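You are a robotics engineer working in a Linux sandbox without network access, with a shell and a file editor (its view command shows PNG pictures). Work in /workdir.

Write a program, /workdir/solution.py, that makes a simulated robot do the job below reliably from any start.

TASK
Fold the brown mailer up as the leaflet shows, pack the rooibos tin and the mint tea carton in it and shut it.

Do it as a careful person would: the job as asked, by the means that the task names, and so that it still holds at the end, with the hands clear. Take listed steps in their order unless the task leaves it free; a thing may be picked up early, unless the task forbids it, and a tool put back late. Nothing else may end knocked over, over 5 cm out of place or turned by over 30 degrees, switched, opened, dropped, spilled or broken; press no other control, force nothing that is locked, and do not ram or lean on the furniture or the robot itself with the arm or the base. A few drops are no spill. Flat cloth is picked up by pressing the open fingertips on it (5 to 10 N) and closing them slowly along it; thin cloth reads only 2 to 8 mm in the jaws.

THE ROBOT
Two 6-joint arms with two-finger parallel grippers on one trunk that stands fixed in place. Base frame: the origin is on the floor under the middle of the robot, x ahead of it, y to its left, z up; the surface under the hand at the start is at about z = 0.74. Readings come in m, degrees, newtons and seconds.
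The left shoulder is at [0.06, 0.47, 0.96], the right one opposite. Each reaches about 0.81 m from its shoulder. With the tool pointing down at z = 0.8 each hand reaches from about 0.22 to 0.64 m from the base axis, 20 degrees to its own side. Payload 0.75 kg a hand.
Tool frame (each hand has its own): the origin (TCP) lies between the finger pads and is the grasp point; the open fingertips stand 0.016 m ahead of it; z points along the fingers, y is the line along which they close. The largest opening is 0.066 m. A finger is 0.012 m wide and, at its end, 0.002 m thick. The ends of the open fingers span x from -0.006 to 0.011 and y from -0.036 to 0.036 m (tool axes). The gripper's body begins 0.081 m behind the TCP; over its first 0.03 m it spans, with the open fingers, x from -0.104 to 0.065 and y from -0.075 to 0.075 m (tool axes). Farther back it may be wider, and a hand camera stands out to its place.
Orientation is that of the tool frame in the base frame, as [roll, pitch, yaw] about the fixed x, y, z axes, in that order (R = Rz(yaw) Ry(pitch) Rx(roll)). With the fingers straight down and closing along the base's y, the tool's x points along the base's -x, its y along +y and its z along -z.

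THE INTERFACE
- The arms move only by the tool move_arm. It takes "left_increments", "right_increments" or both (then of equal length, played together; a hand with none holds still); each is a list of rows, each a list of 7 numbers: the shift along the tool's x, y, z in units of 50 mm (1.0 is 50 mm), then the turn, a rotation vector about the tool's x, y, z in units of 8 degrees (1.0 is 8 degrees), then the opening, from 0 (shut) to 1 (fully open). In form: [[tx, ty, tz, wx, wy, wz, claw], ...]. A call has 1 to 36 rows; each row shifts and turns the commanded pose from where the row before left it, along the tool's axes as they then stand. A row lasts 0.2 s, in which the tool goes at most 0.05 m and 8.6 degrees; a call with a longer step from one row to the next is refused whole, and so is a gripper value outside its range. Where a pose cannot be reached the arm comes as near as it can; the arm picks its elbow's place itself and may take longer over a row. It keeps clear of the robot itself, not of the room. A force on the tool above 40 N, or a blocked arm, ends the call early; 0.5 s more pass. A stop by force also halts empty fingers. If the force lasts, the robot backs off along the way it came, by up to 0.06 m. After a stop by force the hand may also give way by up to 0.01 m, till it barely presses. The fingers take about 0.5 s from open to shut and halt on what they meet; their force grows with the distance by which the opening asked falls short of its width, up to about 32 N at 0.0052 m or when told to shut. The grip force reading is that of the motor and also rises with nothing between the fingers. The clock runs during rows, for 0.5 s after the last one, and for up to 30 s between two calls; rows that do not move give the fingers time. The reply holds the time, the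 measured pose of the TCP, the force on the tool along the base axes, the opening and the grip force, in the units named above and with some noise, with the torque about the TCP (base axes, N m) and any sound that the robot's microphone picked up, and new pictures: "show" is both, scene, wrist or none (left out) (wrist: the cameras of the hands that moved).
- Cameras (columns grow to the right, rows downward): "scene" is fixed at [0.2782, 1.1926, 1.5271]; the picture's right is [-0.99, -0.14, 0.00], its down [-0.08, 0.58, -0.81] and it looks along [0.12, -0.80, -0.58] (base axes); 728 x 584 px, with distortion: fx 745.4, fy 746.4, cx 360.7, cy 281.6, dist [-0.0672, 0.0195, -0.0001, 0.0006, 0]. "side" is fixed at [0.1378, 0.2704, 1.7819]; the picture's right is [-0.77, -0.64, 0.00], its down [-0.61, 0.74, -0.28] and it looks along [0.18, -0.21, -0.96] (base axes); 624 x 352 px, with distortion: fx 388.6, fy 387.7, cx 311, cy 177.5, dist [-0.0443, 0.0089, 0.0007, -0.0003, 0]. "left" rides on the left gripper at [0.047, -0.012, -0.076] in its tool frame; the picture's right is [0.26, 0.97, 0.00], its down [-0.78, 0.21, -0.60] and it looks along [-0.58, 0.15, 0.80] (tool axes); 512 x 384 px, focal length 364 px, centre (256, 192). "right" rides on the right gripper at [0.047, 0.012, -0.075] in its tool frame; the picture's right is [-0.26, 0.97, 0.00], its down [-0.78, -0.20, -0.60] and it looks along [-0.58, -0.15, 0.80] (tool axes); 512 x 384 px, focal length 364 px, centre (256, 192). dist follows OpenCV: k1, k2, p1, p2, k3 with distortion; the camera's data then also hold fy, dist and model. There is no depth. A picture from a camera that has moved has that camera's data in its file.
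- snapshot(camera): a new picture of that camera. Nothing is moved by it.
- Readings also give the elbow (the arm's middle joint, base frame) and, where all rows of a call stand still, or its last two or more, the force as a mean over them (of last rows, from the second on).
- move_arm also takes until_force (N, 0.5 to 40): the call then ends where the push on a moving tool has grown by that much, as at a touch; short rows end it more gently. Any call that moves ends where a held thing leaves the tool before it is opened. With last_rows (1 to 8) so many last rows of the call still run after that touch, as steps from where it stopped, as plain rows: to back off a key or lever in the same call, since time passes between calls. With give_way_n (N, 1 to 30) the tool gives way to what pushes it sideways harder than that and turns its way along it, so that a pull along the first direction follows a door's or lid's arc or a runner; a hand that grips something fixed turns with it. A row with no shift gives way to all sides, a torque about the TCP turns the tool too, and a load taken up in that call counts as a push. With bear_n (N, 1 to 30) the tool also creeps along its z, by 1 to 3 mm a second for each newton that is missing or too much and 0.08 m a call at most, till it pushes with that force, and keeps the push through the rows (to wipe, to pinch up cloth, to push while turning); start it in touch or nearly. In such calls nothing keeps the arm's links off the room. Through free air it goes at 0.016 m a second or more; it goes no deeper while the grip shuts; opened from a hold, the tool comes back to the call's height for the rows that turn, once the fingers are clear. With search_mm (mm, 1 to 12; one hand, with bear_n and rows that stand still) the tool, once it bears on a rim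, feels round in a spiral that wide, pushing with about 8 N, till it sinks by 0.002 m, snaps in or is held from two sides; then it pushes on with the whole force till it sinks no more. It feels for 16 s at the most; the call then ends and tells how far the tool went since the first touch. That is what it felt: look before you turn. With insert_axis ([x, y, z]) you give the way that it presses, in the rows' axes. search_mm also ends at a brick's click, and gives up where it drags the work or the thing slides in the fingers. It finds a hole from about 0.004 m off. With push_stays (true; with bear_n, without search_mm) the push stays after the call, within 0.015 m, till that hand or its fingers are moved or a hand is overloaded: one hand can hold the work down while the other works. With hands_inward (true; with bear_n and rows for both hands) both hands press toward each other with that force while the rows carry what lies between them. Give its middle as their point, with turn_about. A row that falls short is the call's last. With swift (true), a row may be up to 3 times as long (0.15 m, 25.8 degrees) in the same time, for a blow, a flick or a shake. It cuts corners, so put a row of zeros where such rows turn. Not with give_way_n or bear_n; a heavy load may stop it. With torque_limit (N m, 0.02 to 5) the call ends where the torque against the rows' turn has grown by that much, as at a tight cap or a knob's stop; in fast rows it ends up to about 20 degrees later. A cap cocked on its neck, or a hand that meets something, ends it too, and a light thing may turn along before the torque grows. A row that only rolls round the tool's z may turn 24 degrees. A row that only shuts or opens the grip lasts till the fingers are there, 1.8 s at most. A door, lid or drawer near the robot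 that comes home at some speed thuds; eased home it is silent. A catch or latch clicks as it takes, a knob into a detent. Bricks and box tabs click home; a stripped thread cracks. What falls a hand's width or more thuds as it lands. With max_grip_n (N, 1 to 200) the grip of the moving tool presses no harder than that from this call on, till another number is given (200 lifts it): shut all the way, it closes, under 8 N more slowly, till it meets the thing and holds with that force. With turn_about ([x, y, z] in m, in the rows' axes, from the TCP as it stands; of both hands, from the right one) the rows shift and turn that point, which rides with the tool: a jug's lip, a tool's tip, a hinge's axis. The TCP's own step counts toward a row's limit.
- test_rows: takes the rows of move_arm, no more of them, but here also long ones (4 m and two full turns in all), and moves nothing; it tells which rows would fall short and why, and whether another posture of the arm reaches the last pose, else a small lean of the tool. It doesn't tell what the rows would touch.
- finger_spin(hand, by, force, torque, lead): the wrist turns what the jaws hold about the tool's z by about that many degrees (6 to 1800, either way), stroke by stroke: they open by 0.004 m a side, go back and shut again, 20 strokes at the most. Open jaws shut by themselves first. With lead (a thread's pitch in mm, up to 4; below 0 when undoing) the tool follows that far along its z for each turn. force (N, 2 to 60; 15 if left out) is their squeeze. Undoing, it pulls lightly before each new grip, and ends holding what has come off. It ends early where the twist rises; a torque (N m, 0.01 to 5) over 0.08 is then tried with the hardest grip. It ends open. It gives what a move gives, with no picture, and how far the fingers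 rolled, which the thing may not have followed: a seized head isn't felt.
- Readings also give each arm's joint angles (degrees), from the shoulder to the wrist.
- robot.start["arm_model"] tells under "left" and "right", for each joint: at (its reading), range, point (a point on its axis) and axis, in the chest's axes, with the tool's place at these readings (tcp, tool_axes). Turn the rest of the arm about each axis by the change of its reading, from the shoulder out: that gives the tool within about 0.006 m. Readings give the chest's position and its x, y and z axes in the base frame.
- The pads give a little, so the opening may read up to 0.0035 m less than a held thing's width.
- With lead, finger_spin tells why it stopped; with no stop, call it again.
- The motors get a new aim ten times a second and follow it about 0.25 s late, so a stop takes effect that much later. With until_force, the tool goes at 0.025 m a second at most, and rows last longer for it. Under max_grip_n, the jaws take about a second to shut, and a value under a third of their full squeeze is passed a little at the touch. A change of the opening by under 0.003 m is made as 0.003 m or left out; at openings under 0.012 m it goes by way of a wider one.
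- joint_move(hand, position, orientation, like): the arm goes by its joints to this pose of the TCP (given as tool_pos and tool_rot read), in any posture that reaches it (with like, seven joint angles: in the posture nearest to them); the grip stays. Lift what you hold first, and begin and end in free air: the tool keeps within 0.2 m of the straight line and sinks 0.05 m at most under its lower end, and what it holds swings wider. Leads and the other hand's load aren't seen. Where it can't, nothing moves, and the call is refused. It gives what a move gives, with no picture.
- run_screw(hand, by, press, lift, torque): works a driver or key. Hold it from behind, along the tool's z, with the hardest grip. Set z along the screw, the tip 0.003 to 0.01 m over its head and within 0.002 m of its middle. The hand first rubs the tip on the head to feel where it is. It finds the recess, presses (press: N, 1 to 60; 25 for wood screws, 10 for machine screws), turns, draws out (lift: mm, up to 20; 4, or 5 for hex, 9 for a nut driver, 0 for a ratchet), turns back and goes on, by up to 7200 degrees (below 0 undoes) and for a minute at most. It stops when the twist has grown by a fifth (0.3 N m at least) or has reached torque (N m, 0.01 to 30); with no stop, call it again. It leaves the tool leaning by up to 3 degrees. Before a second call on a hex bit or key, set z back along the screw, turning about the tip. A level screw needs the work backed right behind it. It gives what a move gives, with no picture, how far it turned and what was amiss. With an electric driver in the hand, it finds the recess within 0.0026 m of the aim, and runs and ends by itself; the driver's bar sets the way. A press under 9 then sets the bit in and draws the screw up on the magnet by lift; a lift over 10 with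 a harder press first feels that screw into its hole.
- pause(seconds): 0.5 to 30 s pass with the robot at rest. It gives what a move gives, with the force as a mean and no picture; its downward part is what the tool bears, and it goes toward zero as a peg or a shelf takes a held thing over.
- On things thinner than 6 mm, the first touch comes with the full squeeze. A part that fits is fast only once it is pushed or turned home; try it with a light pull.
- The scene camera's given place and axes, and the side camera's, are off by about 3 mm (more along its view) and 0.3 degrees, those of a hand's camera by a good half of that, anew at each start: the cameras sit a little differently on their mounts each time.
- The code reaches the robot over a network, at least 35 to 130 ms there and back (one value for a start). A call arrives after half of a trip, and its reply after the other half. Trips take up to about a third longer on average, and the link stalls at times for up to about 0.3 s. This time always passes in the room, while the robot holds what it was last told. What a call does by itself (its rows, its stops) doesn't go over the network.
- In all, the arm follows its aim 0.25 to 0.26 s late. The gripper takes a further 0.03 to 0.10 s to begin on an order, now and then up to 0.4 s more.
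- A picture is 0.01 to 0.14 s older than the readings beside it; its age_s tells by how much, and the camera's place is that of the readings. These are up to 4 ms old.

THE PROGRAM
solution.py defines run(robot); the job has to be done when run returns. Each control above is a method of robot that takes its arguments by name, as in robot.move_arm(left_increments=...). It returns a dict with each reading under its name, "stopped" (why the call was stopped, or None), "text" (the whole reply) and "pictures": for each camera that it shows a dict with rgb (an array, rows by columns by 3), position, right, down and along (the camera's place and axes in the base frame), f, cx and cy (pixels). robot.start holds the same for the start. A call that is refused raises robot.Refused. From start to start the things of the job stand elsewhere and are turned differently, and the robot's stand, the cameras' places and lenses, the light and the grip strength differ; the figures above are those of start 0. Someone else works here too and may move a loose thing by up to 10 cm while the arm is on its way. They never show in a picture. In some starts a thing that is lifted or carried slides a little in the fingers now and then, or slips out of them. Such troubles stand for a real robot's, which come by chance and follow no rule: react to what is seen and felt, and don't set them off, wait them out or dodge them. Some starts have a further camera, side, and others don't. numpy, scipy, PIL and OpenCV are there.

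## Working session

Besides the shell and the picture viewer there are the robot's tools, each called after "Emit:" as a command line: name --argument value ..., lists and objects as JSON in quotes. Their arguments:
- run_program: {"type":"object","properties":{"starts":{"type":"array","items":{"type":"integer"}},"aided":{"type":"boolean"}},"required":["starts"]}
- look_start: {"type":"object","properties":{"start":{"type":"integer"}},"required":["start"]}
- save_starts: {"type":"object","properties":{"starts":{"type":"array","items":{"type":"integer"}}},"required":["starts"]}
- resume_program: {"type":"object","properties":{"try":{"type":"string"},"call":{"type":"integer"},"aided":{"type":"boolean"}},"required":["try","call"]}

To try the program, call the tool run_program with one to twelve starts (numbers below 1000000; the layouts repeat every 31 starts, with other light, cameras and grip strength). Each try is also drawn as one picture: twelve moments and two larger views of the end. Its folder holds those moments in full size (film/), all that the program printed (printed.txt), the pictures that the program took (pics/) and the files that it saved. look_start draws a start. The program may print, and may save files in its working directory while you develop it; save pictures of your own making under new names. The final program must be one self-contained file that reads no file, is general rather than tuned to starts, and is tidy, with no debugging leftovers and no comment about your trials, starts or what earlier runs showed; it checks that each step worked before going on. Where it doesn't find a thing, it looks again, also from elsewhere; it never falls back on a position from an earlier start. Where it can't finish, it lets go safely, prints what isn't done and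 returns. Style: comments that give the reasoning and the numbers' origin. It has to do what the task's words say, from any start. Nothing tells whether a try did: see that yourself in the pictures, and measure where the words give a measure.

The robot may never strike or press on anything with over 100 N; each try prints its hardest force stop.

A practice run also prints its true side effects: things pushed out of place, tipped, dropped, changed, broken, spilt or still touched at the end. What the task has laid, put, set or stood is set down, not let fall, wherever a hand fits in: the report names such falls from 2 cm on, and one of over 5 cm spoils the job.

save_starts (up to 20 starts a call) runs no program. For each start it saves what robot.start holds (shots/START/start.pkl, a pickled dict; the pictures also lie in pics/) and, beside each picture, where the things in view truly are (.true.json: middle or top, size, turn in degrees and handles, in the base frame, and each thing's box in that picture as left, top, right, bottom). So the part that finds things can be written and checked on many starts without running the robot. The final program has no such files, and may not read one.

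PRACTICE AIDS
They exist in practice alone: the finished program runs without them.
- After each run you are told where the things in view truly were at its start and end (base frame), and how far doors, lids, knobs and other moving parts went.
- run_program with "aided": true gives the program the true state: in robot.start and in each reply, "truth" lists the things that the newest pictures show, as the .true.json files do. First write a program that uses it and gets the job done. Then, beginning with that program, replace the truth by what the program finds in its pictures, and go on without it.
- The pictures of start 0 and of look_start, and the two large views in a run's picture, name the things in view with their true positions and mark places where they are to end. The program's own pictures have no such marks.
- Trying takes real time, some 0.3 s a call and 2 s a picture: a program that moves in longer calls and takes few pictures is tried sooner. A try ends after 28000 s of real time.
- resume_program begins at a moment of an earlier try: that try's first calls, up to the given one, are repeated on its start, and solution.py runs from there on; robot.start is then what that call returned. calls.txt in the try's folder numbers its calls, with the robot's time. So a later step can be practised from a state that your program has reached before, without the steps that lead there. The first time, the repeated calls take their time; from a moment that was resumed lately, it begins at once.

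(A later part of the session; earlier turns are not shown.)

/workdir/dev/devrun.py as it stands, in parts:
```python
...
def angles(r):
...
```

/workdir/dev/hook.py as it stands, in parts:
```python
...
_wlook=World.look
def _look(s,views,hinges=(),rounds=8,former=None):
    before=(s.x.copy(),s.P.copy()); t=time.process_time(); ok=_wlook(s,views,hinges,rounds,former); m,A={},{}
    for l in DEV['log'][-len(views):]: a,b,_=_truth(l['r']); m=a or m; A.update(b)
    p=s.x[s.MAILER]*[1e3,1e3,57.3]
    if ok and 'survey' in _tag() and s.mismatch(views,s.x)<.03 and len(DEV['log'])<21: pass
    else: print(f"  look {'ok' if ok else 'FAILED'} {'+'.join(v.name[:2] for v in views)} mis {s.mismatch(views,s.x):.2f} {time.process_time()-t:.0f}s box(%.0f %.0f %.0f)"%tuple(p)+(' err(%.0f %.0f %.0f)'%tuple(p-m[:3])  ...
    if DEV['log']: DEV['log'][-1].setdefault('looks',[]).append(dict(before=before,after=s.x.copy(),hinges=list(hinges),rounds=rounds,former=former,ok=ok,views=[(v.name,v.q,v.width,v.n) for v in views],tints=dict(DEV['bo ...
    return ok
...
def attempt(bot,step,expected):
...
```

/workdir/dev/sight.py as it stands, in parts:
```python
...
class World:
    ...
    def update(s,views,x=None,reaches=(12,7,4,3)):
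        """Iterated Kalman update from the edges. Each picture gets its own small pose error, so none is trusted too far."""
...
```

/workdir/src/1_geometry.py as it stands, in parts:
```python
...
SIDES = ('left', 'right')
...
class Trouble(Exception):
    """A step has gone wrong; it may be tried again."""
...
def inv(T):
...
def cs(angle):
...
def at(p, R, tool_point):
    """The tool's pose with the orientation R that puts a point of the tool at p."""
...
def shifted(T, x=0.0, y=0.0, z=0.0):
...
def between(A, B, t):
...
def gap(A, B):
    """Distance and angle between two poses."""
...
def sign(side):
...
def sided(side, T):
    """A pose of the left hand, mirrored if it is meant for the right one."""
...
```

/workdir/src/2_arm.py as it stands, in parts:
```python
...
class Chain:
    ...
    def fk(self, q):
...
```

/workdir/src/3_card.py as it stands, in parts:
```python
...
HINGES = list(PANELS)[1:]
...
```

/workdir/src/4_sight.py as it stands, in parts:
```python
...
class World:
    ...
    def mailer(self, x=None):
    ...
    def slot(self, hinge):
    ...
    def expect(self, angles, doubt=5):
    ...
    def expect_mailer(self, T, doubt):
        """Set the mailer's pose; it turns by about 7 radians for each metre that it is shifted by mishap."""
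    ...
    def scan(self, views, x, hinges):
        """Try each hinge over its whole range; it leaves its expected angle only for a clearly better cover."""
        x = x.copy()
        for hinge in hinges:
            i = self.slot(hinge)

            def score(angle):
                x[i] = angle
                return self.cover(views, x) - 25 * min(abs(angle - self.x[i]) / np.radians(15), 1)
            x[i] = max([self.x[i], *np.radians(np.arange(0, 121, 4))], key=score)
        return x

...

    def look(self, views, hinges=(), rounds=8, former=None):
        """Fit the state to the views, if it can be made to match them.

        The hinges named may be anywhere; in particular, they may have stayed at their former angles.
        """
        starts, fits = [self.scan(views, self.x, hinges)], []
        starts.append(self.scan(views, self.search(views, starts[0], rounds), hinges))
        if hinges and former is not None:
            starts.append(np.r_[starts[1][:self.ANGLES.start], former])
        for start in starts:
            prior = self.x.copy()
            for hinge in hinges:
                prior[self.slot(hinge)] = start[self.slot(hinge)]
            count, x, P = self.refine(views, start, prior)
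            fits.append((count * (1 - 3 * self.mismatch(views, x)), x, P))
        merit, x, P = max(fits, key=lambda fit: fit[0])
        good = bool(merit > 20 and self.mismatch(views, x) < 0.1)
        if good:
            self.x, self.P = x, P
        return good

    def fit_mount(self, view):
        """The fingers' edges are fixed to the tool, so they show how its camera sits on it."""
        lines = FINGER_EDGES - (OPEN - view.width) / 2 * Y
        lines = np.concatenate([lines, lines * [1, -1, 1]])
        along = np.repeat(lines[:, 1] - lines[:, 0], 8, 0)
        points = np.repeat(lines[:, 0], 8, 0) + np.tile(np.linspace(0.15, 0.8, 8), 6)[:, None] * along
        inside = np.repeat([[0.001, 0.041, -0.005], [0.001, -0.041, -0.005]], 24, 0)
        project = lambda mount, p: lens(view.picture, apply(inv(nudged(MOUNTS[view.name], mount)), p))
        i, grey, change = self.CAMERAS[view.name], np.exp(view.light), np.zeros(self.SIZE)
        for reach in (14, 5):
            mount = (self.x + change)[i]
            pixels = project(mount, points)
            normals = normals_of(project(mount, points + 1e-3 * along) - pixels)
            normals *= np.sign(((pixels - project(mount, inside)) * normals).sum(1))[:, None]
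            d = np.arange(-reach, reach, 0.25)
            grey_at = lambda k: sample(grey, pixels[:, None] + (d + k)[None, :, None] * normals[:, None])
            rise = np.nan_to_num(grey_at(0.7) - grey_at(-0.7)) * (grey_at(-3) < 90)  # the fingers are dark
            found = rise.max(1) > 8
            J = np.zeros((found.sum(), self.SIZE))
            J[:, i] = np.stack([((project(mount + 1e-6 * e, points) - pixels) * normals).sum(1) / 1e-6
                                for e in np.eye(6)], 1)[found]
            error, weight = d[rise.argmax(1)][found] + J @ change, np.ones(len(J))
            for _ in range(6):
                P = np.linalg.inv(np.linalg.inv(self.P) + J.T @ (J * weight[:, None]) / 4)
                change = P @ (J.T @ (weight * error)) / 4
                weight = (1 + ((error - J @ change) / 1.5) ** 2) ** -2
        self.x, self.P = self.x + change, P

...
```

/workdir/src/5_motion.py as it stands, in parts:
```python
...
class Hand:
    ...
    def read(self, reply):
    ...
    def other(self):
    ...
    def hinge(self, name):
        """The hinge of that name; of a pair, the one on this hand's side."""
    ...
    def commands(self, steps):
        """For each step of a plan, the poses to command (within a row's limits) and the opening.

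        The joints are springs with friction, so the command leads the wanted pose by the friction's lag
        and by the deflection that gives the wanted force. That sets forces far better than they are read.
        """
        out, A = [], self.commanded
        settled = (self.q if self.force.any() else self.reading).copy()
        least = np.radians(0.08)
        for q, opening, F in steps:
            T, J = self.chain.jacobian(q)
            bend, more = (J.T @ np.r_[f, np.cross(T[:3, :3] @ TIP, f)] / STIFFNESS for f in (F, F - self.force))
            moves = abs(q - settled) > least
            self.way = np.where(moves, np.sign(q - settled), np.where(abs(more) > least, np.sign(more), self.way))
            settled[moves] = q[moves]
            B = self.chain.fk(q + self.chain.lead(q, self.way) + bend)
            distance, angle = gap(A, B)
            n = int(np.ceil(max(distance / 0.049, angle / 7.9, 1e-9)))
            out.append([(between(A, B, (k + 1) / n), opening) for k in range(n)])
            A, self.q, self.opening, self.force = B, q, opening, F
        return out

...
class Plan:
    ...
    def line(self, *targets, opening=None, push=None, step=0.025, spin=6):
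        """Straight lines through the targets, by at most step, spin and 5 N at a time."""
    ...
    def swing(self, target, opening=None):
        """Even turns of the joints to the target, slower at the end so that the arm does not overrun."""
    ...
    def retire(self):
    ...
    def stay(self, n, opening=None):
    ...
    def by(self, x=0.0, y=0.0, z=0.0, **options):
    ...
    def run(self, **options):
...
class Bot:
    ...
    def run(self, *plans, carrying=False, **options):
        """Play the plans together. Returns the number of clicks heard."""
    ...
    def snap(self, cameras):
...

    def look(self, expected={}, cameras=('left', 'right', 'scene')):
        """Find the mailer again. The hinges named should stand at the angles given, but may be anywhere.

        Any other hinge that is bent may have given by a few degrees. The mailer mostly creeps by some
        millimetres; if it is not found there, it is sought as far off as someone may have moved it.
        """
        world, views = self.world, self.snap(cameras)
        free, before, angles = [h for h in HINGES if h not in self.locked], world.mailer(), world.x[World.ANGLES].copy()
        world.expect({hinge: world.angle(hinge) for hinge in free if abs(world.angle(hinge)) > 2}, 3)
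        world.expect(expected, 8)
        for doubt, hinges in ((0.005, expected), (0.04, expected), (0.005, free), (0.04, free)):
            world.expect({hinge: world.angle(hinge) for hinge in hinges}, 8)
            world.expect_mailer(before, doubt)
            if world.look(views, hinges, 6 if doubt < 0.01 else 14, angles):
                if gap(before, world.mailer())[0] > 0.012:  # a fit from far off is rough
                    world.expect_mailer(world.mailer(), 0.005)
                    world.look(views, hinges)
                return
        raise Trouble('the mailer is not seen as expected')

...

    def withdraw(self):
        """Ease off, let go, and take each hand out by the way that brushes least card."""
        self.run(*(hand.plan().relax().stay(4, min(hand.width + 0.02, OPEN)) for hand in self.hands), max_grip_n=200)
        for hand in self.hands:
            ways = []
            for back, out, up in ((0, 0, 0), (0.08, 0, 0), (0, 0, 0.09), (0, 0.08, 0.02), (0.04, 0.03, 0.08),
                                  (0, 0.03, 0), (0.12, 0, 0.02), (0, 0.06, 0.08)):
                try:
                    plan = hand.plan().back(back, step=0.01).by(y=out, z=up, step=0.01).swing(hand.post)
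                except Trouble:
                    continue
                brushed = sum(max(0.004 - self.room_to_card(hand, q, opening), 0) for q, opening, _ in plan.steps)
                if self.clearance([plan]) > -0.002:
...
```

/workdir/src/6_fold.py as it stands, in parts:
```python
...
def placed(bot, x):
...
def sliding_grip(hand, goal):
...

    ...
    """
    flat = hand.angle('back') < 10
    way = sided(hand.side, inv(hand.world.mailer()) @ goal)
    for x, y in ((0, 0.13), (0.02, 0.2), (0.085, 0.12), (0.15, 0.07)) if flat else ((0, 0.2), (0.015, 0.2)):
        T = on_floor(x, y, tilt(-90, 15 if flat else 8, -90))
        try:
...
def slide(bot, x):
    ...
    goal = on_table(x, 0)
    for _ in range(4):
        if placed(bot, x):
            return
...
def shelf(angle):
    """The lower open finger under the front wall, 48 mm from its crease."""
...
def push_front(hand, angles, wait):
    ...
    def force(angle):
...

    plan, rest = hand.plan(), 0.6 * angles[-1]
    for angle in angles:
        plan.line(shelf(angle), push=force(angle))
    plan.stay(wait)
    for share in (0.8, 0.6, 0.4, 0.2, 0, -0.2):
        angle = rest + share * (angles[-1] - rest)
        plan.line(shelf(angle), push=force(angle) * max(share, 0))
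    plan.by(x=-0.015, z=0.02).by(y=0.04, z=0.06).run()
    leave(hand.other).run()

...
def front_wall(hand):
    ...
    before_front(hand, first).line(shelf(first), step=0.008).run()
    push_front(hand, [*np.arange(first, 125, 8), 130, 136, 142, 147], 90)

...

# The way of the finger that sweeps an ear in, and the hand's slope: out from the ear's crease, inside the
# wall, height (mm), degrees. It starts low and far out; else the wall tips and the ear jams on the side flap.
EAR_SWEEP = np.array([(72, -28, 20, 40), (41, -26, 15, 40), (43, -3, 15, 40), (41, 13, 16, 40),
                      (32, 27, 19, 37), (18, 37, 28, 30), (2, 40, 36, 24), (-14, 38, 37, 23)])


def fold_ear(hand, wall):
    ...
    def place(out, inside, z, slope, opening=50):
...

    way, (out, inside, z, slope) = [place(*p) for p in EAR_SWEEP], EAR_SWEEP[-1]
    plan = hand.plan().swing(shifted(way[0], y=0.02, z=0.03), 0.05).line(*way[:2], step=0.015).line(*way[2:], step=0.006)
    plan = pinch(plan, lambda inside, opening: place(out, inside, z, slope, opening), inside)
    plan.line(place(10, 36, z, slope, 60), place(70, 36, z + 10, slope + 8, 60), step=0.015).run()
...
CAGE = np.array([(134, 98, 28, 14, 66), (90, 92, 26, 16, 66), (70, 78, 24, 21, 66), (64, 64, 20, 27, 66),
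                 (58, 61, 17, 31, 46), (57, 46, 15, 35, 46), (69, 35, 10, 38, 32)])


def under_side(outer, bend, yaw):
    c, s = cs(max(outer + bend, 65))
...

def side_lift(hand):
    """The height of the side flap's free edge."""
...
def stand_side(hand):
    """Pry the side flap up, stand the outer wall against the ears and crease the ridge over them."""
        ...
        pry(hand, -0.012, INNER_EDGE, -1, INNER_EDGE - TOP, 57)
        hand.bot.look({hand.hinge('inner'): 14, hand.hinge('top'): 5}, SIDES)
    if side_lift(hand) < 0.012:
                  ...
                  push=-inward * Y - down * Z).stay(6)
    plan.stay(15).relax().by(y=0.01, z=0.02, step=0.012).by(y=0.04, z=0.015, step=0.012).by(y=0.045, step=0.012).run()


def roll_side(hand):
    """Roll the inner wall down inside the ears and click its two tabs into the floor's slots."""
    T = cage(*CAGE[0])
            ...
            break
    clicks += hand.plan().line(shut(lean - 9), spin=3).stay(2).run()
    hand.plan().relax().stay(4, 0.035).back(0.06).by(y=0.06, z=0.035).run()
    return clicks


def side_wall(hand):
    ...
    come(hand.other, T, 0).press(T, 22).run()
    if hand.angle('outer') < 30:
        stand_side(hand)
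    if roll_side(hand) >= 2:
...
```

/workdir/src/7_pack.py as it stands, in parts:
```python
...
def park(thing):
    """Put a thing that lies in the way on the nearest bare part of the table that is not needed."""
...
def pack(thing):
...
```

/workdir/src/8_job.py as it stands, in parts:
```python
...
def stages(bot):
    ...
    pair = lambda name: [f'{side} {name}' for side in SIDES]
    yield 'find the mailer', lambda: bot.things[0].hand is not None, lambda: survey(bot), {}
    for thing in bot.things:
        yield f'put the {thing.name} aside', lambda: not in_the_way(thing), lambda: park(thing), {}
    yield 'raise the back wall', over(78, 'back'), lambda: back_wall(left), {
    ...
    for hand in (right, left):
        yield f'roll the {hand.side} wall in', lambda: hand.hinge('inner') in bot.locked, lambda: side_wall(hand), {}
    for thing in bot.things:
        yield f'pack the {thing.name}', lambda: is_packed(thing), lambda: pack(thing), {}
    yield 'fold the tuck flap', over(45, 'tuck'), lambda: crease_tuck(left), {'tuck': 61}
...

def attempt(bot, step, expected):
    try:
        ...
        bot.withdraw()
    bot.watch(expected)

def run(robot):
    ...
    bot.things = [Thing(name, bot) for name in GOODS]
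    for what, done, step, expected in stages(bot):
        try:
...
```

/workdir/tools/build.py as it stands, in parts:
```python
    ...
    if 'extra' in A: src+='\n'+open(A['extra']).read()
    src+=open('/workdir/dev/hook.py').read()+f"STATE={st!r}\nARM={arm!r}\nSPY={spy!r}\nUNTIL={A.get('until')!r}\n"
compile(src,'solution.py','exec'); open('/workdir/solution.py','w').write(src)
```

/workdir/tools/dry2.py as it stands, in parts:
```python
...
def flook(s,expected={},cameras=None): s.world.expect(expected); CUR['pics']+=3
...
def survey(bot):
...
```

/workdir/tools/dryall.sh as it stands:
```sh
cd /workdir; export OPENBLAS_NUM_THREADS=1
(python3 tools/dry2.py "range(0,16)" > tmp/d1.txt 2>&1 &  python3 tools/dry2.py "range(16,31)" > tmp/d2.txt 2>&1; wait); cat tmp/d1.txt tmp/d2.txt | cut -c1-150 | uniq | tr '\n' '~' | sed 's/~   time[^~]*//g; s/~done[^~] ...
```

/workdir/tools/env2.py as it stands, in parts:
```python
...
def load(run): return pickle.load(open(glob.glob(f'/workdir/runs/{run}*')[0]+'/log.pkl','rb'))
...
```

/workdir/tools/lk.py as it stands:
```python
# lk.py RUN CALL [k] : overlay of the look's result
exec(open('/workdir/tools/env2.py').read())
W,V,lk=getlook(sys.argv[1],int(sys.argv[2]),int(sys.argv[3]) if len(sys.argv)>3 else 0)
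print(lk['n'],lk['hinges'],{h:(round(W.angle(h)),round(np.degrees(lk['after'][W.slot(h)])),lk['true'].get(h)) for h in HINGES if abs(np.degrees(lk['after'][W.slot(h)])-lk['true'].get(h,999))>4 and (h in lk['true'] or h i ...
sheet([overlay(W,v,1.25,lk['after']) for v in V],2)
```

```bash
cd /workdir; python3 - <<'E'
def sub(p,*pairs):
    s=open(p).read()
    for a,b in pairs:
        assert s.count(a)==1,(p,a,s.count(a)); s=s.replace(a,b)
    open(p,'w').write(s)
open('tools/ed.py','w').write('''def sub(p,*pairs):
    p='/workdir/'+p; s=open(p).read()
    for a,b in pairs:
        assert s.count(a)==1,(p,a,s.count(a)); s=s.replace(a,b)
    open(p,'w').write(s)
def cut(p,first,upto,new):
    p='/workdir/'+p; s=open(p).read(); assert s.count(first)==1,(first,s.count(first)); a=s.index(first); b=s.index(upto,a+1) if upto else len(s)
    open(p,'w').write(s[:a]+new+s[b:])
''')
E
cat > tmp/e.py <<'E'
exec(open('/workdir/tools/ed.py').read())
sub('src/4_sight.py',("np.arange(0, 121, 4)","np.arange(-40 * ('ear' in hinge), 121, 4)"),
("def look(self, views, hinges=(), rounds=8, former=None):","def look(self, views, hinges=(), rounds=8, guesses=()):"),
("The hinges named may be anywhere; in particular, they may have stayed at their former angles.","The hinges named may be anywhere. Each guess is another set of angles that they are likely to have."),
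("""        if hinges and former is not None:
            starts.append(np.r_[starts[1][:self.ANGLES.start], former])
""","""        for guess in guesses:
            starts.append(starts[1].copy())
            starts[-1][[self.slot(hinge) for hinge in guess]] = np.radians(list(guess.values()))
"""))
cut('src/5_motion.py',"    def look(self, expected={}","    def withdraw",'''    def look(self, *outcomes, cameras=('left', 'right', 'scene')):
        """Find the mailer again. Each outcome gives angles that the last step may have left hinges at.

        The first outcome is the likeliest, but those hinges may be anywhere, or have stayed as they were.
        Any other hinge that is bent may have given by a few degrees. The mailer mostly creeps by some
        millimetres; if it is not found there, it is sought as far off as someone may have moved it.
        """
        world, views = self.world, self.snap(cameras)
        free, before = [hinge for hinge in HINGES if hinge not in self.locked], world.mailer()
        expected = outcomes[0] if outcomes else {}
        guesses = [*outcomes[1:], {hinge: world.angle(hinge) for hinge in expected}] if outcomes else []
        world.expect({hinge: world.angle(hinge) for hinge in free if abs(world.angle(hinge)) > 2}, 3)
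        world.expect(expected, 8)
        for doubt, hinges in ((0.005, expected), (0.04, expected), (0.005, free), (0.04, free)):
            world.expect({hinge: world.angle(hinge) for hinge in hinges}, 8)
            world.expect_mailer(before, doubt)
            if world.look(views, hinges, 6 if doubt < 0.01 else 14, guesses):
                if gap(before, world.mailer())[0] > 0.012:  # a fit from far off is rough
                    world.expect_mailer(world.mailer(), 0.005)
                    world.look(views, hinges)
                return
        raise Trouble('the mailer is not seen as expected')

    def watch(self, *outcomes):
        self.run(*(hand.plan().retire().stay(2) for hand in self.hands))
        for hand in self.hands:
            # In free air a hand comes to rest within 5 mm of its aim, unless its commands have lost count.
            aim = hand.chain.fk(hand.q)
            if gap(hand.measured, aim)[0] > 0.008:
                hand.commanded, hand.q = hand.measured @ inv(aim) @ hand.commanded, hand.reading
        self.look(*outcomes)

''')
sub('src/6_fold.py',
("""    for _ in range(4):
        if placed(bot, x):""","""    for _ in range(6):
        if placed(bot, x):"""),
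("""    way = sided(hand.side, inv(hand.world.mailer()) @ goal)
""","""    way = sided(hand.side, inv(hand.world.mailer()) @ goal)
    way = between(np.eye(4), way, 1 + min(0.25, 0.015 / np.linalg.norm(way[:3, 3])))  # the fingers creep on the card
"""),
("""    plan, rest = hand.plan(), 0.6 * angles[-1]
    for angle in angles:
        plan.line(shelf(angle), push=force(angle))
    plan.stay(wait)
""","""    plan, holding, rest = hand.plan(), hand.other.plan(), 0.6 * angles[-1]
    for angle in angles:
        plan.line(shelf(angle), push=force(angle))
        # Past upright the push itself bears down on the mailer, and the hold can ease off.
        holding.line(holding.end, push=-np.interp(angle, [95, 125], [20, 10]) * Z)
    plan.stay(wait)
"""),
("""    plan.by(x=-0.015, z=0.02).by(y=0.04, z=0.06).run()
""","""    hand.bot.run(plan.by(x=-0.015, z=0.02).by(y=0.04, z=0.06), holding)
"""),
("[*np.arange(first, 125, 8), 130, 136, 142, 147], 90)","[*np.arange(first, 125, 8), 130, 135, 139, 143], 90)"),
("""# The way of the finger that sweeps an ear in, and the hand's slope: out from the ear's crease, inside the
# wall, height (mm), degrees. It starts low and far out; else the wall tips and the ear jams on the side flap.
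EAR_SWEEP = np.array([(72, -28, 20, 40), (41, -26, 15, 40), (43, -3, 15, 40), (41, 13, 16, 40),
                      (32, 27, 19, 37), (18, 37, 28, 30), (2, 40, 36, 24), (-14, 38, 37, 23)])
""","""# The way of the finger that sweeps an ear in, and the hand's slope: out from the ear's crease, inside the
# wall, height (mm), degrees. It starts low and far out; else the wall tips and the ear jams on the side flap.
EAR_SWEEP = [(43, -3, 15, 40), (41, 13, 16, 40), (32, 27, 19, 37), (18, 37, 28, 30), (2, 40, 36, 24), (-14, 38, 37, 23)]
"""),
("""    way, (out, inside, z, slope) = [place(*p) for p in EAR_SWEEP], EAR_SWEEP[-1]
    plan = hand.plan().swing(shifted(way[0], y=0.02, z=0.03), 0.05).line(*way[:2], step=0.015).line(*way[2:], step=0.006)
""","""    # Overbending the wall has bent the ear back; the finger comes in 22 degrees behind it.
    c, s = cs(min(hand.angle(wall + ' ear'), -10) - 22)
    entry, (out, inside, z, slope) = place(48 * c, 48 * s, 15, 40), EAR_SWEEP[-1]
    plan = hand.plan().swing(shifted(entry, y=0.051, z=0.035), 0.05).line(shifted(entry, y=0.031, z=0.005), entry, step=0.015)
    plan.line(*(place(*p) for p in EAR_SWEEP), step=0.006)
"""),
("hand.bot.look({hand.hinge('inner'): 14, hand.hinge('top'): 5}, SIDES)","hand.bot.look(side_angles(hand, 0, 2, 14), cameras=[hand.side])"),
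("def side_lift(hand):",'''def side_angles(hand, *angles):
    return dict(zip(map(hand.hinge, ('outer', 'top', 'inner')), angles))


def side_lift(hand):'''),
(""".by(y=0.04, z=0.015, step=0.012).by(y=0.045, step=0.012).run()
""",""".by(y=0.04, z=0.015, step=0.012).by(y=0.045, step=0.012).run()
    hand.bot.look(side_angles(hand, *STOOD), cameras=[hand.side, 'scene'])
    if hand.angle('outer') < 35 or hand.angle('top') < 25:
        raise Trouble('the outer wall has not stayed up')
"""),
("def under_side(",'''# The angles of the outer wall, its top and the inner wall: as they spring back after the ridge has been
# creased, as they do after a roll that has not caught, and with the tabs in their slots.
STOOD, ROLLED, CAUGHT = (53, 42, 19), (55, 45, 65), (90, 78, 101)


def under_side('''),
)
s=open('/workdir/src/6_fold.py').read().replace("(69, 35, 10, 38, 32)])\n\n\n# The angles","(69, 35, 10, 38, 32)])\n# The angles"); open('/workdir/src/6_fold.py','w').write(s)
cut('src/6_fold.py',"    if hand.angle('outer') < 30:\n        stand_side",None,'''    if hand.angle('outer') < 35 or hand.angle('top') < 25:
        stand_side(hand)
    roll_side(hand)


def side_caught(hand):
    """Only the tabs can keep the side rolled up once the hands are off it. From then on it is rigid."""
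    caught = hand.angle('outer') > 82 and hand.angle('top') + hand.angle('inner') > 160
    if caught:
        rigid = {**side_angles(hand, *CAUGHT), hand.hinge('front ear'): 90, hand.hinge('back ear'): 90}
        hand.world.expect(rigid, 0.5)
        hand.bot.locked.update(rigid)
    return caught
''')
sub('src/6_fold.py',("""    clicks += hand.plan().line(shut(lean - 9), spin=3).stay(2).run()
""","""    hand.plan().line(shut(lean - 9), spin=3).stay(2).run()
"""),("""z=0.035).run()
    return clicks
""","""z=0.035).run()
"""))
sub('src/8_job.py',("lambda: survey(bot), {}","lambda: survey(bot)"),("lambda: park(thing), {}","lambda: park(thing)"),("lambda: pack(thing), {}","lambda: pack(thing)"),
("""        yield f'roll the {hand.side} wall in', lambda: hand.hinge('inner') in bot.locked, lambda: side_wall(hand), {}
""","""        yield (f'roll the {hand.side} wall in', lambda: side_caught(hand), lambda: side_wall(hand),
               *(side_angles(hand, *angles) for angles in (CAUGHT, ROLLED, STOOD)))
"""),("def attempt(bot, step, expected):","def attempt(bot, step, outcomes):"),("bot.watch(expected)","bot.watch(*outcomes)"),("for what, done, step, expected in","for what, done, step, *outcomes in"),("attempt(bot, step, expected)","attempt(bot, step, outcomes)"))
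sub('dev/hook.py',("rounds=8,former=None","rounds=8,guesses=()"),("hinges,rounds,former)","hinges,rounds,guesses)"),("former=former","guesses=guesses"))
E
python3 tmp/e.py; grep -n "def look\|former\|World.look" tools/dry2.py; sh tools/dryall.sh | grep -v OK | head -5
```

```text
27:_look=World.look; World.look=lambda s,v,*a:True if not v else _look(s,v,*a)
start 0 mint -> [ 0.265 -0.285] -180
Traceback (most recent call last):
  File "/workdir/tools/dry2.py", line 48, in <module>
    run(R); print('   time',round(CUR['time']),'pics',CUR['pics'],flush=True)
    
```

```bash
cd /workdir; python3 tools/dry2.py "[0]" 2>&1 | tail -5; sed -n 8,48p tools/dry2.py
```

```text
    ~~~~~~~~~^^^^^^^^^^^
  File "/workdir/src/5_motion.py", line 280, in watch
    self.look(*outcomes)
    ~~~~~~~~~^^^^^^^^^^^
TypeError: flook() takes from 1 to 3 positional arguments but 4 were given
    c=s.clearance(plans); t=tag()
    if c<-.002: raise Trouble(f'collide {t} {c*1e3:.0f}')
    CUR['time']+=.2*max(len(p.steps) for p in plans)+.7
    for p in plans:
        h=p.hand; Q=np.degrees([x[0] for x in p.steps]); jump=np.abs(np.diff(np.vstack([np.degrees(h.q),Q]),axis=0)).max(); room=min(h.chain.room(x[0]) for x in p.steps)
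        card=min(s.room_to_card(h,q,w,True) for q,w,_ in p.steps) if VERB else 1
        if not any(k in t for k in ('take','carry','set_down','park','locate','move:','draw_out')):
            for q,w,_ in p.steps:
                P=apply(h.true_pose(q),hand_points(h.side,w)); np.minimum.at(SW,cells(P),P[:,2]-TABLE)
        h.commands(p.steps); h.reading=h.q.copy(); h.width=max(h.opening,.008); h.measured=h.chain.fk(h.q); h.moment=np.zeros(3)
        P=[apply(h.true_pose(q),hand_points(h.side,w)) for q,w,_ in p.steps]; pl=min(map(distance_to_plate,P)); tb=min(x[:BODY_POINTS,2].min() for x in P)-TABLE
        J=np.degrees([np.minimum(x[0]-h.chain.limits[:,0],h.chain.limits[:,1]-x[0]) for x in p.steps]).min(0).argmin()
        if VERB or c<LIM or jump>16 or room<LIM*700: print(f'plate {pl*1e3:.0f} table {tb*1e3:.0f} j{J}','   ',t,h.side[0],len(p.steps),'q',*Q[-1].round().astype(int),'|q5| %.0f jump %.0f room %.0f clr %.0f card %.0f'%(np.abs(Q[:,4]).min(),jump,room,c*1e3,min(card,1)*1e3))
    return 2
Bot.run=frun; Bot.snap=lambda s,c:[]
def flook(s,expected={},cameras=None): s.world.expect(expected); CUR['pics']+=3
Bot.look=flook; check_grip=lambda *a:None
Thing.sight=lambda s,views,floor=TABLE: s.pose if s.pose is not None else CUR[s.name]
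_find=World.find_blank; World.find_blank=lambda s,v:_find(s,v) if v else None
_look=World.look; World.look=lambda s,v,*a:True if not v else _look(s,v,*a)
_survey=survey
def survey(bot):
    try: _survey(bot)
    except Trouble as e:
        if 'clearly' not in str(e): raise
    for n,p in bot.robot.start['pictures'].items():
        v=bot.view(n,p); bot.bare|=bot.world.plan(v,v.table)>.5; bot.clear|=bot.world.plan(v,v.table|v.card)>.5
    for t,h in zip(bot.things,bot.hands): t.hand=h; t.pose=CUR[t.name]
    if not VERB: bot.bare=cv2.morphologyEx(np.uint8(bot.bare),cv2.MORPH_CLOSE,np.ones((3,3)))>0
_sd=Thing.set_down
def sd(s,T): _sd(s,T); CUR[s.name]=s.pose; print('  ',s.name,'->',s.pose[:2,3].round(3),round(np.degrees(np.arctan2(s.pose[1,0],s.pose[0,0])))) if s.bot.world.angle('back')<10 else 0
Thing.set_down=sd
_do=Thing.draw_out
def do(s): _do(s); CUR[s.name]=s.pose; print('  ',s.name,'drawn')
Thing.draw_out=do
if len(sys.argv)>1:
  for k in eval(sys.argv[1]):
    T=truth(k); print('start',k); CUR.update(time=0,pics=0)
    for n in GOODS: CUR[n]=on_table(*T[n]['centre'][:2],T[n]['yaw'])
    class R: start=start(k); Refused=KeyError
    run(R); print('   time',round(CUR['time']),'pics',CUR['pics'],flush=True)
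```

```bash
cd /workdir; cat > tmp/e.py <<'E'
exec(open('/workdir/tools/ed.py').read())
sub('tools/dry2.py',("def flook(s,expected={},cameras=None): s.world.expect(expected);","def flook(s,*o,cameras=None): s.world.expect(o[0] if o else {});"))
sub('src/6_fold.py',("[20, 10]) * Z)\n","[20, 10]) * Z)\n        holding.stay(len(plan.steps) - len(holding.steps))\n"))
E
python3 tmp/e.py; sh tools/dryall.sh | grep -v OK | head -5; python3 tools/build.py resume=077:133
```

```text
(no output)
```

Emit:
resume_program --try "runs/077_start2" --call 133 --aided true

```text
start 2: the program ran to its end; ended at 564 s after 78 calls; force stops 0; side effects: none; picture: runs/079_start2/film.png
truly, at the start (base frame, m): brown mailer middle [0.322, -0.033, 0.741], turned -61.0 degrees; rooibos tin middle [0.361, 0.34, 0.749], turned 55.0 degrees; brown mailer inside top [0.325, -0.031, 0.743], turned -61.0 degrees; mint tea carton middle [0.502, -0.291, 0.749], turned 86.0 degrees; brown mailer left back ear middle [0.339, 0.114, 0.741], turned to 0.0 degrees (shut 90.0, open 0.0); brown mailer right outer wall middle [0.385, -0.147, 0.741], turned to -0.0 degrees (shut 90.0, open 0.0); brown mailer right front ear middle [0.304, -0.18, 0.741], turned to -0.0 degrees (shut 90.0, open 0.0); brown mailer left wall top middle [0.241, 0.111, 0.741], turned to 0.0 degrees (shut 90.0, open 0.0); brown mailer left lid wing middle [0.421, 0.148, 0.741], turned to 0.0 degrees (shut 90.0, open 0.0); brown mailer left outer wall middle [0.258, 0.08, 0.741], turned to -0.0 degrees (shut 90.0, open 0.0); brown mailer left inner wall middle [0.225, 0.141, 0.741], turned to 0.0 degrees (shut 90.0, open 0.0); brown mailer right wall top middle [0.402, -0.177, 0.741],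 turned to 0.0 degrees (shut 90.0, open 0.0); brown mailer front wall middle [0.245, -0.076, 0.741], turned to 0.0 degrees (shut 90.0, open 0.0); brown mailer right inner wall middle [0.419, -0.207, 0.741], turned to 0.0 degrees (shut 90.0, open 0.0); brown mailer right back ear middle [0.456, -0.096, 0.741], turned to 0.0 degrees (shut 90.0, open 0.0); brown mailer back wall middle [0.399, 0.01, 0.741], turned to -0.0 degrees (shut 90.0, open 0.0)
truly, at the end (base frame, m): brown mailer middle [0.489, -0.007, 0.741], turned -106.0 degrees; rooibos tin middle [0.361, 0.394, 0.749], turned 0.0 degrees; brown mailer inside top [0.493, -0.008, 0.743], turned -106.0 degrees; mint tea carton middle [0.509, -0.323, 0.749], turned 180.0 degrees; brown mailer right inner wall middle [0.435, -0.199, 0.742], turned to 0.0 degrees (shut 90.0, open 0.0); brown mailer right lid wing middle [0.537, -0.135, 0.857], turned to 0.0 degrees (shut 90.0, open 0.0); brown mailer left front ear middle [0.449, 0.129, 0.765], turned to 0.9 degrees (shut 90.0, open 0.0); brown mailer right wall top middle [0.445, -0.166, 0.742], turned to -0.0 degrees (shut 90.0, open 0.0); brown mailer left inner wall middle [0.543, 0.185, 0.742], turned to 0.1 degrees (shut 90.0, open 0.0); brown mailer right back ear middle [0.522, -0.14, 0.77], turned to -11.9 degrees (shut 90.0, open 0.0); brown mailer left wall top middle [0.533, 0.152, 0.742], turned to -0.1 degrees (shut 90.0, open 0.0); brown mailer right outer wall middle [0.454, -0.132, 0.742], turned to 0.0 degrees (shut 90.0, open 0.0); brown mailer left outer wall middle [0.524, 0.118, 0.742], turned to 0.0 degrees (shut 90.0, open 0.0); brown mailer right front ear middle [0.384, -0.102, 0.765], turned to 0.2 degrees (shut 90.0, open 0.0);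 brown mailer left lid wing middle [0.596, 0.078, 0.857], turned to 2.0 degrees (shut 90.0, open 0.0); brown mailer left back ear middle [0.587, 0.09, 0.77], turned to -12.5 degrees (shut 90.0, open 0.0)
truly, parts that move: brown mailer left back ear turns from 90 (shut) to 0 (open) degrees: 0 at the start, -12.5 to 0 on the way, -12.5 at the end; brown mailer right outer wall turns from 90 (shut) to 0 (open) degrees: -0 at the start, -0 to 0.5 on the way, 0 at the end; brown mailer right front ear turns from 90 (shut) to 0 (open) degrees: -0 at the start, -0 to 0.2 on the way, 0.2 at the end; brown mailer left wall top turns from 90 (shut) to 0 (open) degrees: 0 at the start, -0.2 to 0 on the way, -0.1 at the end; brown mailer left lid wing turns from 90 (shut) to 0 (open) degrees: 0 at the start, 0 to 2.1 on the way, 2 at the end; brown mailer left outer wall turns from 90 (shut) to 0 (open) degrees: -0 at the start, -0 to 0.1 on the way, 0 at the end; brown mailer left inner wall turns from 90 (shut) to 0 (open) degrees: 0 at the start, 0 to 0.2 on the way, 0.1 at the end; brown mailer right wall top turns from 90 (shut) to 0 (open) degrees: 0 at the start, -0.1 to 0 on the way, -0 at the end
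```

```bash
cd /workdir; cut -c1-150 runs/079_start2/out.txt | sed -n 2,18p
```

```text
#134 front_wall r 25 41 18 w65.9 | rooi(361 394 0 0) mint(509 -323 0 180) box(446 -8 -3) back=81 Rbear=-12 front=36 Lwing=2
#135 front_wall l -103 73 52 w65.9
#136 front_wall l -96 74 52 w65.9
#137 push_front<front_wall l -13 91 48 w65.9 r 25 41 20 w65.9 | box(482 -14 -19) back=79 front=47
#138 push_front<front_wall l -13 91 47 w65.9 r 25 40 21 w65.9
#139 push_front<front_wall l -13 91 47 w65.9 r 25 39 21 w65.9
#140 push_front<front_wall l -79 118 159 e -1 -2 -3 w65.9 r 26 39 21 e -2 -3 4 w65.9 | box(480 -15 -18) Lbear=-12
#141 push_front<front_wall r 7 248 122 w65.9
#142 watch l -11 249 119 w65.9 r 9 248 122 w65.9
  look ok le+ri+sc mis 0.01 2s box(481 -10 -18) err(1 5 0) front=46 Lfear=1/1 Rfear=-14/0
  look ok le+ri+sc mis 0.01 2s box(481 -10 -18) err(1 5 0) front=46 Lfear=1/1 Rfear=-15/0
== raise the front wall from #145 t=352
#146 slide<front_wall l -0 198 89 w65.9 r -2 198 92 w65.9
  look ok le+ri+sc mis 0.01 1s box(481 -10 -18) err(1 5 0) Rfear=-15/0
#150 slide<front_wall l -2 197 20 w65.9 r -3 201 19 e -3 2 -0 w65.9
#151 slide<front_wall l -116 184 50 w65.9 r 32 183 51 w65.9 | box(454 -1 -1)
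#152 watch<slide l -2 250 119 w65.9 r 0 248 121 w65.9
```

```bash
cd /workdir; cat > tools/f.py <<'E'
import pickle,sys,glob
L=pickle.load(open(glob.glob(f'/workdir/runs/{sys.argv[1]}*')[0]+'/log.pkl','rb'))
for l in L:
    r=l['r']
    if int(sys.argv[2])<=l['n']<=int(sys.argv[3]) and 'clock' in r: print(l['n'],r['clock'],*[f"{s[0]} {[round(v*1e3) for v in r[s+'_tool_pos']]} F{[round(v) for v in r[s+'_contact_force']]} M{r[s+'_moment']}" for s in ('left','right') if len(sys.argv)<5 or s[0] in sys.argv[4]],(r['stopped'] or '')[:60])
E
python3 tools/f.py 079 134 138; python3 tools/f.py 079 156 175 r | head -8;  python3 tools/f.py 078 134 143 r; grep -E "^#1[5-9].*push_front" runs/079_start2/out.txt | cut -c1-150 | head -3
```

```text
134 303.9 l [450, 244, 862] F[-6, 2, 2] M[0.04, -0.11, 0.04] r [472, -50, 759] F[12, 12, 19] M[0.41, -0.18, 0.05] 
135 311.8 l [346, 81, 786] F[-4, 9, 5] M[0.1, -0.12, 0.21] r [471, -51, 759] F[10, 10, 18] M[0.47, -0.2, 0.03] 
136 312.5 l [353, 82, 787] F[-4, 8, 5] M[0.05, -0.1, 0.22] r [471, -51, 759] F[9, 10, 19] M[0.42, -0.23, 0.05] 
137 320.4 l [437, 95, 784] F[-4, 4, 3] M[0.04, -0.1, 0.16] r [472, -50, 761] F[-1, 0, -1] M[-0.12, 0.14, -0.08] 
138 328.2 l [438, 95, 784] F[-3, 4, 2] M[0.07, -0.17, 0.08] r [472, -49, 762] F[0, 1, -1] M[-0.05, 0.11, -0.06] 
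156 374.9 r [482, -44, 759] F[11, 11, 20] M[0.48, -0.1, 0.09] 
157 382.7 r [481, -44, 759] F[10, 10, 21] M[0.33, -0.04, 0.07] 
158 383.6 r [481, -44, 759] F[9, 9, 21] M[0.34, -0.08, -0.01] 
159 391.6 r [481, -43, 762] F[-4, -4, 0] M[-0.01, 0.02, 0.02] 
160 399.3 r [481, -42, 763] F[-1, -1, -1] M[-0.02, 0.03, -0.02] 
161 407.1 r [481, -41, 763] F[0, 1, 0] M[-0.01, 0.02, -0.02] 
162 409.5 r [481, -41, 763] F[0, 0, 0] M[-0.02, 0.05, 0.0] 
163 415.5 r [448, -248, 859] F[12, 5, -3] M[-0.06, 0.2, 0.15] 
134 303.9 r [472, -50, 759] F[12, 12, 19] M[0.41, -0.18, 0.05] 
135 311.8 r [471, -51, 759] F[10, 10, 18] M[0.47, -0.2, 0.03] 
136 312.5 r [471, -51, 759] F[9, 10, 19] M[0.42, -0.23, 0.05] 
137 313.8 r [471, -51, 760] F[9, 8, 19] M[0.48, -0.2, 0.06] 
138 315.0 r [471, -51, 760] F[9, 8, 19] M[0.42, -0.2, -0.02] 
139 316.2 r [471, -51, 760] F[8, 8, 19] M[0.42, -0.2, 0.02] 
140 317.3 r [471, -51, 760] F[8, 8, 19] M[0.43, -0.18, 0.0] 
141 318.5 r [471, -51, 760] F[9, 8, 18] M[0.41, -0.18, 0.0] 
142 319.7 r [471, -53, 760] F[7, 7, 19] M[0.45, -0.18, -0.05] 
143 320.9 r [471, -53, 760] F[8, 7, 20] M[0.49, -0.15, -0.05] 
#159 push_front<front_wall l -14 92 48 w65.9 r 24 42 20 w65.9 | box(489 -4 -18)
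#160 push_front<front_wall l -13 91 47 w65.9 r 25 40 21 w65.9
#161 push_front<front_wall l -17 93 60 w65.9 r 25 40 22 w65.9
```

```bash
cd /workdir; cat > tmp/e.py <<'E'
exec(open('/workdir/tools/ed.py').read())
sub('src/6_fold.py',("np.interp(angle, [95, 125], [20, 10])","np.interp(angle, [115, 135], [20, 13])"))
sub('src/5_motion.py',("""            moves = abs(q - settled) > least
            self.way = np.where(moves, np.sign(q - settled), np.where(abs(more) > least, np.sign(more), self.way))
""","""            # A push that only eases keeps its lead; reversing that would let go altogether.
            moves, loads = abs(q - settled) > least, (abs(more) > least) & ((F - self.force) @ F >= 0)
            self.way = np.where(moves, np.sign(q - settled), np.where(loads, np.sign(more), self.way))
"""))
E
python3 tmp/e.py; python3 tools/build.py resume=077:133
```

```text
(no output)
```

Emit:
resume_program --try "runs/077_start2" --call 133 --aided true

```text
start 2: the program ran to its end; ended at 542 s after 79 calls; force stops 1, the hardest at 40 N; side effects: mailer right inner is still touched; picture: runs/080_start2/film.png
truly, at the start (base frame, m): brown mailer middle [0.322, -0.033, 0.741], turned -61.0 degrees; rooibos tin middle [0.361, 0.34, 0.749], turned 55.0 degrees; brown mailer inside top [0.325, -0.031, 0.743], turned -61.0 degrees; mint tea carton middle [0.502, -0.291, 0.749], turned 86.0 degrees; brown mailer left back ear middle [0.339, 0.114, 0.741], turned to 0.0 degrees (shut 90.0, open 0.0); brown mailer right outer wall middle [0.385, -0.147, 0.741], turned to -0.0 degrees (shut 90.0, open 0.0); brown mailer right front ear middle [0.304, -0.18, 0.741], turned to -0.0 degrees (shut 90.0, open 0.0); brown mailer left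 wall top middle [0.241, 0.111, 0.741], turned to 0.0 degrees (shut 90.0, open 0.0); brown mailer left lid wing middle [0.421, 0.148, 0.741], turned to 0.0 degrees (shut 90.0, open 0.0); brown mailer left outer wall middle [0.258, 0.08, 0.741], turned to -0.0 degrees (shut 90.0, open 0.0); brown mailer left inner wall middle [0.225, 0.141, 0.741], turned to 0.0 degrees (shut 90.0, open 0.0); brown mailer right wall top middle [0.402, -0.177, 0.741], turned to 0.0 degrees (shut 90.0, open 0.0); brown mailer front wall middle [0.245, -0.076, 0.741], turned to 0.0 degrees (shut 90.0, open 0.0); brown mailer right inner wall middle [0.419, -0.207, 0.741], turned to 0.0 degrees (shut 90.0, open 0.0); brown mailer right back ear middle [0.456, -0.096, 0.741], turned to 0.0 degrees (shut 90.0, open 0.0); brown mailer back wall middle [0.399, 0.01, 0.741], turned to -0.0 degrees (shut 90.0, open 0.0)
truly, at the end (base frame, m): brown mailer middle [0.375, -0.004, 0.741], turned -89.0 degrees; rooibos tin middle [0.361, 0.394, 0.749], turned 0.0 degrees; brown mailer inside top [0.379, -0.004, 0.743], turned -89.0 degrees; mint tea carton middle [0.509, -0.323, 0.749], turned 180.0 degrees; brown mailer right wall top middle [0.376, -0.101, 0.805], turned to 87.8 degrees (shut 90.0, open 0.0); brown mailer right back ear middle [0.409, -0.099, 0.773], turned to 89.3 degrees (shut 90.0, open 0.0); brown mailer right inner wall middle [0.375, -0.078, 0.78], turned to 56.5 degrees (shut 90.0, open 0.0); brown mailer right outer wall middle [0.376, -0.103, 0.773], turned to 88.1 degrees (shut 90.0, open 0.0); brown mailer left front ear middle [0.341, 0.087, 0.773], turned to 98.1 degrees (shut 90.0, open 0.0); brown mailer right front ear middle [0.343, -0.099, 0.773], turned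 to 89.3 degrees (shut 90.0, open 0.0); brown mailer left back ear middle [0.408, 0.088, 0.773], turned to 98.3 degrees (shut 90.0, open 0.0); brown mailer front wall middle [0.317, -0.004, 0.773], turned to 87.8 degrees (shut 90.0, open 0.0); brown mailer right lid wing middle [0.44, -0.113, 0.86], turned to 0.0 degrees (shut 90.0, open 0.0); brown mailer back wall middle [0.433, -0.003, 0.773], turned to 86.1 degrees (shut 90.0, open 0.0); brown mailer left outer wall middle [0.373, 0.126, 0.742], turned to 0.4 degrees (shut 90.0, open 0.0); brown mailer left wall top middle [0.373, 0.161, 0.742], turned to -0.1 degrees (shut 90.0, open 0.0)
truly, parts that move: brown mailer left back ear turns from 90 (shut) to 0 (open) degrees: 0 at the start, -12.5 to 172 on the way, 98.3 at the end; brown mailer right outer wall turns from 90 (shut) to 0 (open) degrees: -0 at the start, -0 to 90.8 on the way, 88.1 at the end; brown mailer right front ear turns from 90 (shut) to 0 (open) degrees: -0 at the start, -34.3 to 172 on the way, 89.3 at the end; brown mailer left wall top turns from 90 (shut) to 0 (open) degrees: 0 at the start, -0.2 to 0 on the way, -0.1 at the end; brown mailer left lid wing turns from 90 (shut) to 0 (open) degrees: 0 at the start, 0 to 2.1 on the way, 2 at the end; brown mailer left outer wall turns from 90 (shut) to 0 (open) degrees: -0 at the start, -0 to 1.4 on the way, 0.4 at the end; brown mailer left inner wall turns from 90 (shut) to 0 (open) degrees: 0 at the start, 0 to 0.2 on the way, 0.1 at the end; brown mailer right wall top turns from 90 (shut) to 0 (open) degrees: 0 at the start, -1.5 to 98.4 on the way, 87.8 at the end
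```

```bash
cd /workdir; grep -E "^#13[7-9]|^#14[0-2]" runs/080_start2/out.txt | cut -c1-150; grep -A1 "^#142" runs/080_start2/out.txt | tail -1;  tail -22 runs/080_start2/out.txt | cut -c1-250
```

```text
#137 push_front<front_wall l -12 87 60 w65.2 r 24 43 18 w65.9 | Lfear=-28 front=147 Lbear=-12 Rfear=-28
#138 push_front<front_wall l -11 87 60 w65.2 r 25 43 18 w65.9 | box(446 -10 -3) Lfear=-32 Rfear=-32
#139 push_front<front_wall l -10 86 60 w65.2 r 25 43 18 w65.9 | Lfear=-34 Rfear=-34
#140 push_front<front_wall l -78 118 158 e -0 -2 -4 w65.9 r 25 43 18 w65.9 | front=89 Rfear=-17 Lfear=-17
#141 push_front<front_wall r 8 248 122 w65.9
#142 watch l -10 248 119 w65.9 r 9 248 122 w65.9
  look ok le+ri+sc mis 0.04 1s box(448 -4 -3) err(1 5 0) front=89 Lfear=-18/-17 Rfear=-17/-17
#191 slide<side_wall l -45 192 49 w65.9 r -41 204 52 w65.9 | box(374 -6 -1)
#192 watch<slide l -2 249 119 w65.9 r -1 248 121 w65.9
  look ok le+ri+sc mis 0.03 1s box(374 -1 -0) err(0 5 1)
#196 side_wall l -12 46 19 e -4 0 -0 w0.0 | back=85
#197 stand_side<side_wall r -17 202 53 w65.9
#198 pry<stand_side r -17 198 20 e -2 4 -1 w66.2
#199 pry<stand_side r -17 199 80 e -2 -3 3 w65.9 | box(374 -4 0) Rinner=18
  look ok ri mis 0.00 1s box(374 2 1) err(-0 6 1) Router=1/0 Rtop=0/-2 Rinner=15/18
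#201 stand_side<side_wall r -6 206 73 w0.0 | Rinner=37 Rtop=10 Router=13
#202 stand_side<side_wall r -11 92 80 w61.9 | Rtop=62 Rinner=30 Router=91
#203 stand_side<side_wall r -11 90 77 w61.9 | box(374 -2 1) Rtop=88 Rinner=16 Rfear=105
#204 stand_side<side_wall r -12 185 117 e -2 -4 3 w61.9 | Rinner=20 Rtop=52 Router=52 Rfear=99
  look ok ri+sc mis 0.00 1s box(375 3 1) err(1 5 -0) Router=52/52 Rtop=50/52 Rinner=22/20
#207 roll_side<side_wall r 20 97 70 w65.9 | Rtop=76 Rinner=28 Router=74
#208 roll_side<side_wall r 21 91 49 e 3 -1 7 w17.3 | Rbear=90 Rtop=98 Router=89 Rinner=62 Rfear=90
#209 roll_side<side_wall r 20 91 50 e 2 -4 6 w17.3
#210 roll_side<side_wall LF(3 -2 30) r 19 91 50 e 2 -4 6 w17.3
#211 roll_side<side_wall LF(3 -0 32) r 20 90 52 e 3 -5 9 w16.9 | Rtop=95 Rinner=67
trouble: the right hand has not got hold of the folded side (opening 16.9 mm)
#212 withdraw l -13 44 20 e -4 2 2 w0.0 r 19 91 51 e 1 -4 7 w36.7 | box(375 -4 1) Rtop=88 Rinner=57 ODD {'stopped in row 5 (left hand)': 'the force on the tool passed its limit at 40 N (the readings are from after the stop); the commanded pose is now
not done, with all that follows it: roll the right wall in (stopped in row 5 (left hand): the force on the tool passed its limit at 40 N (the readings are from after the stop); the commanded pose is now the measured one)
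real 07:21:34 209
```

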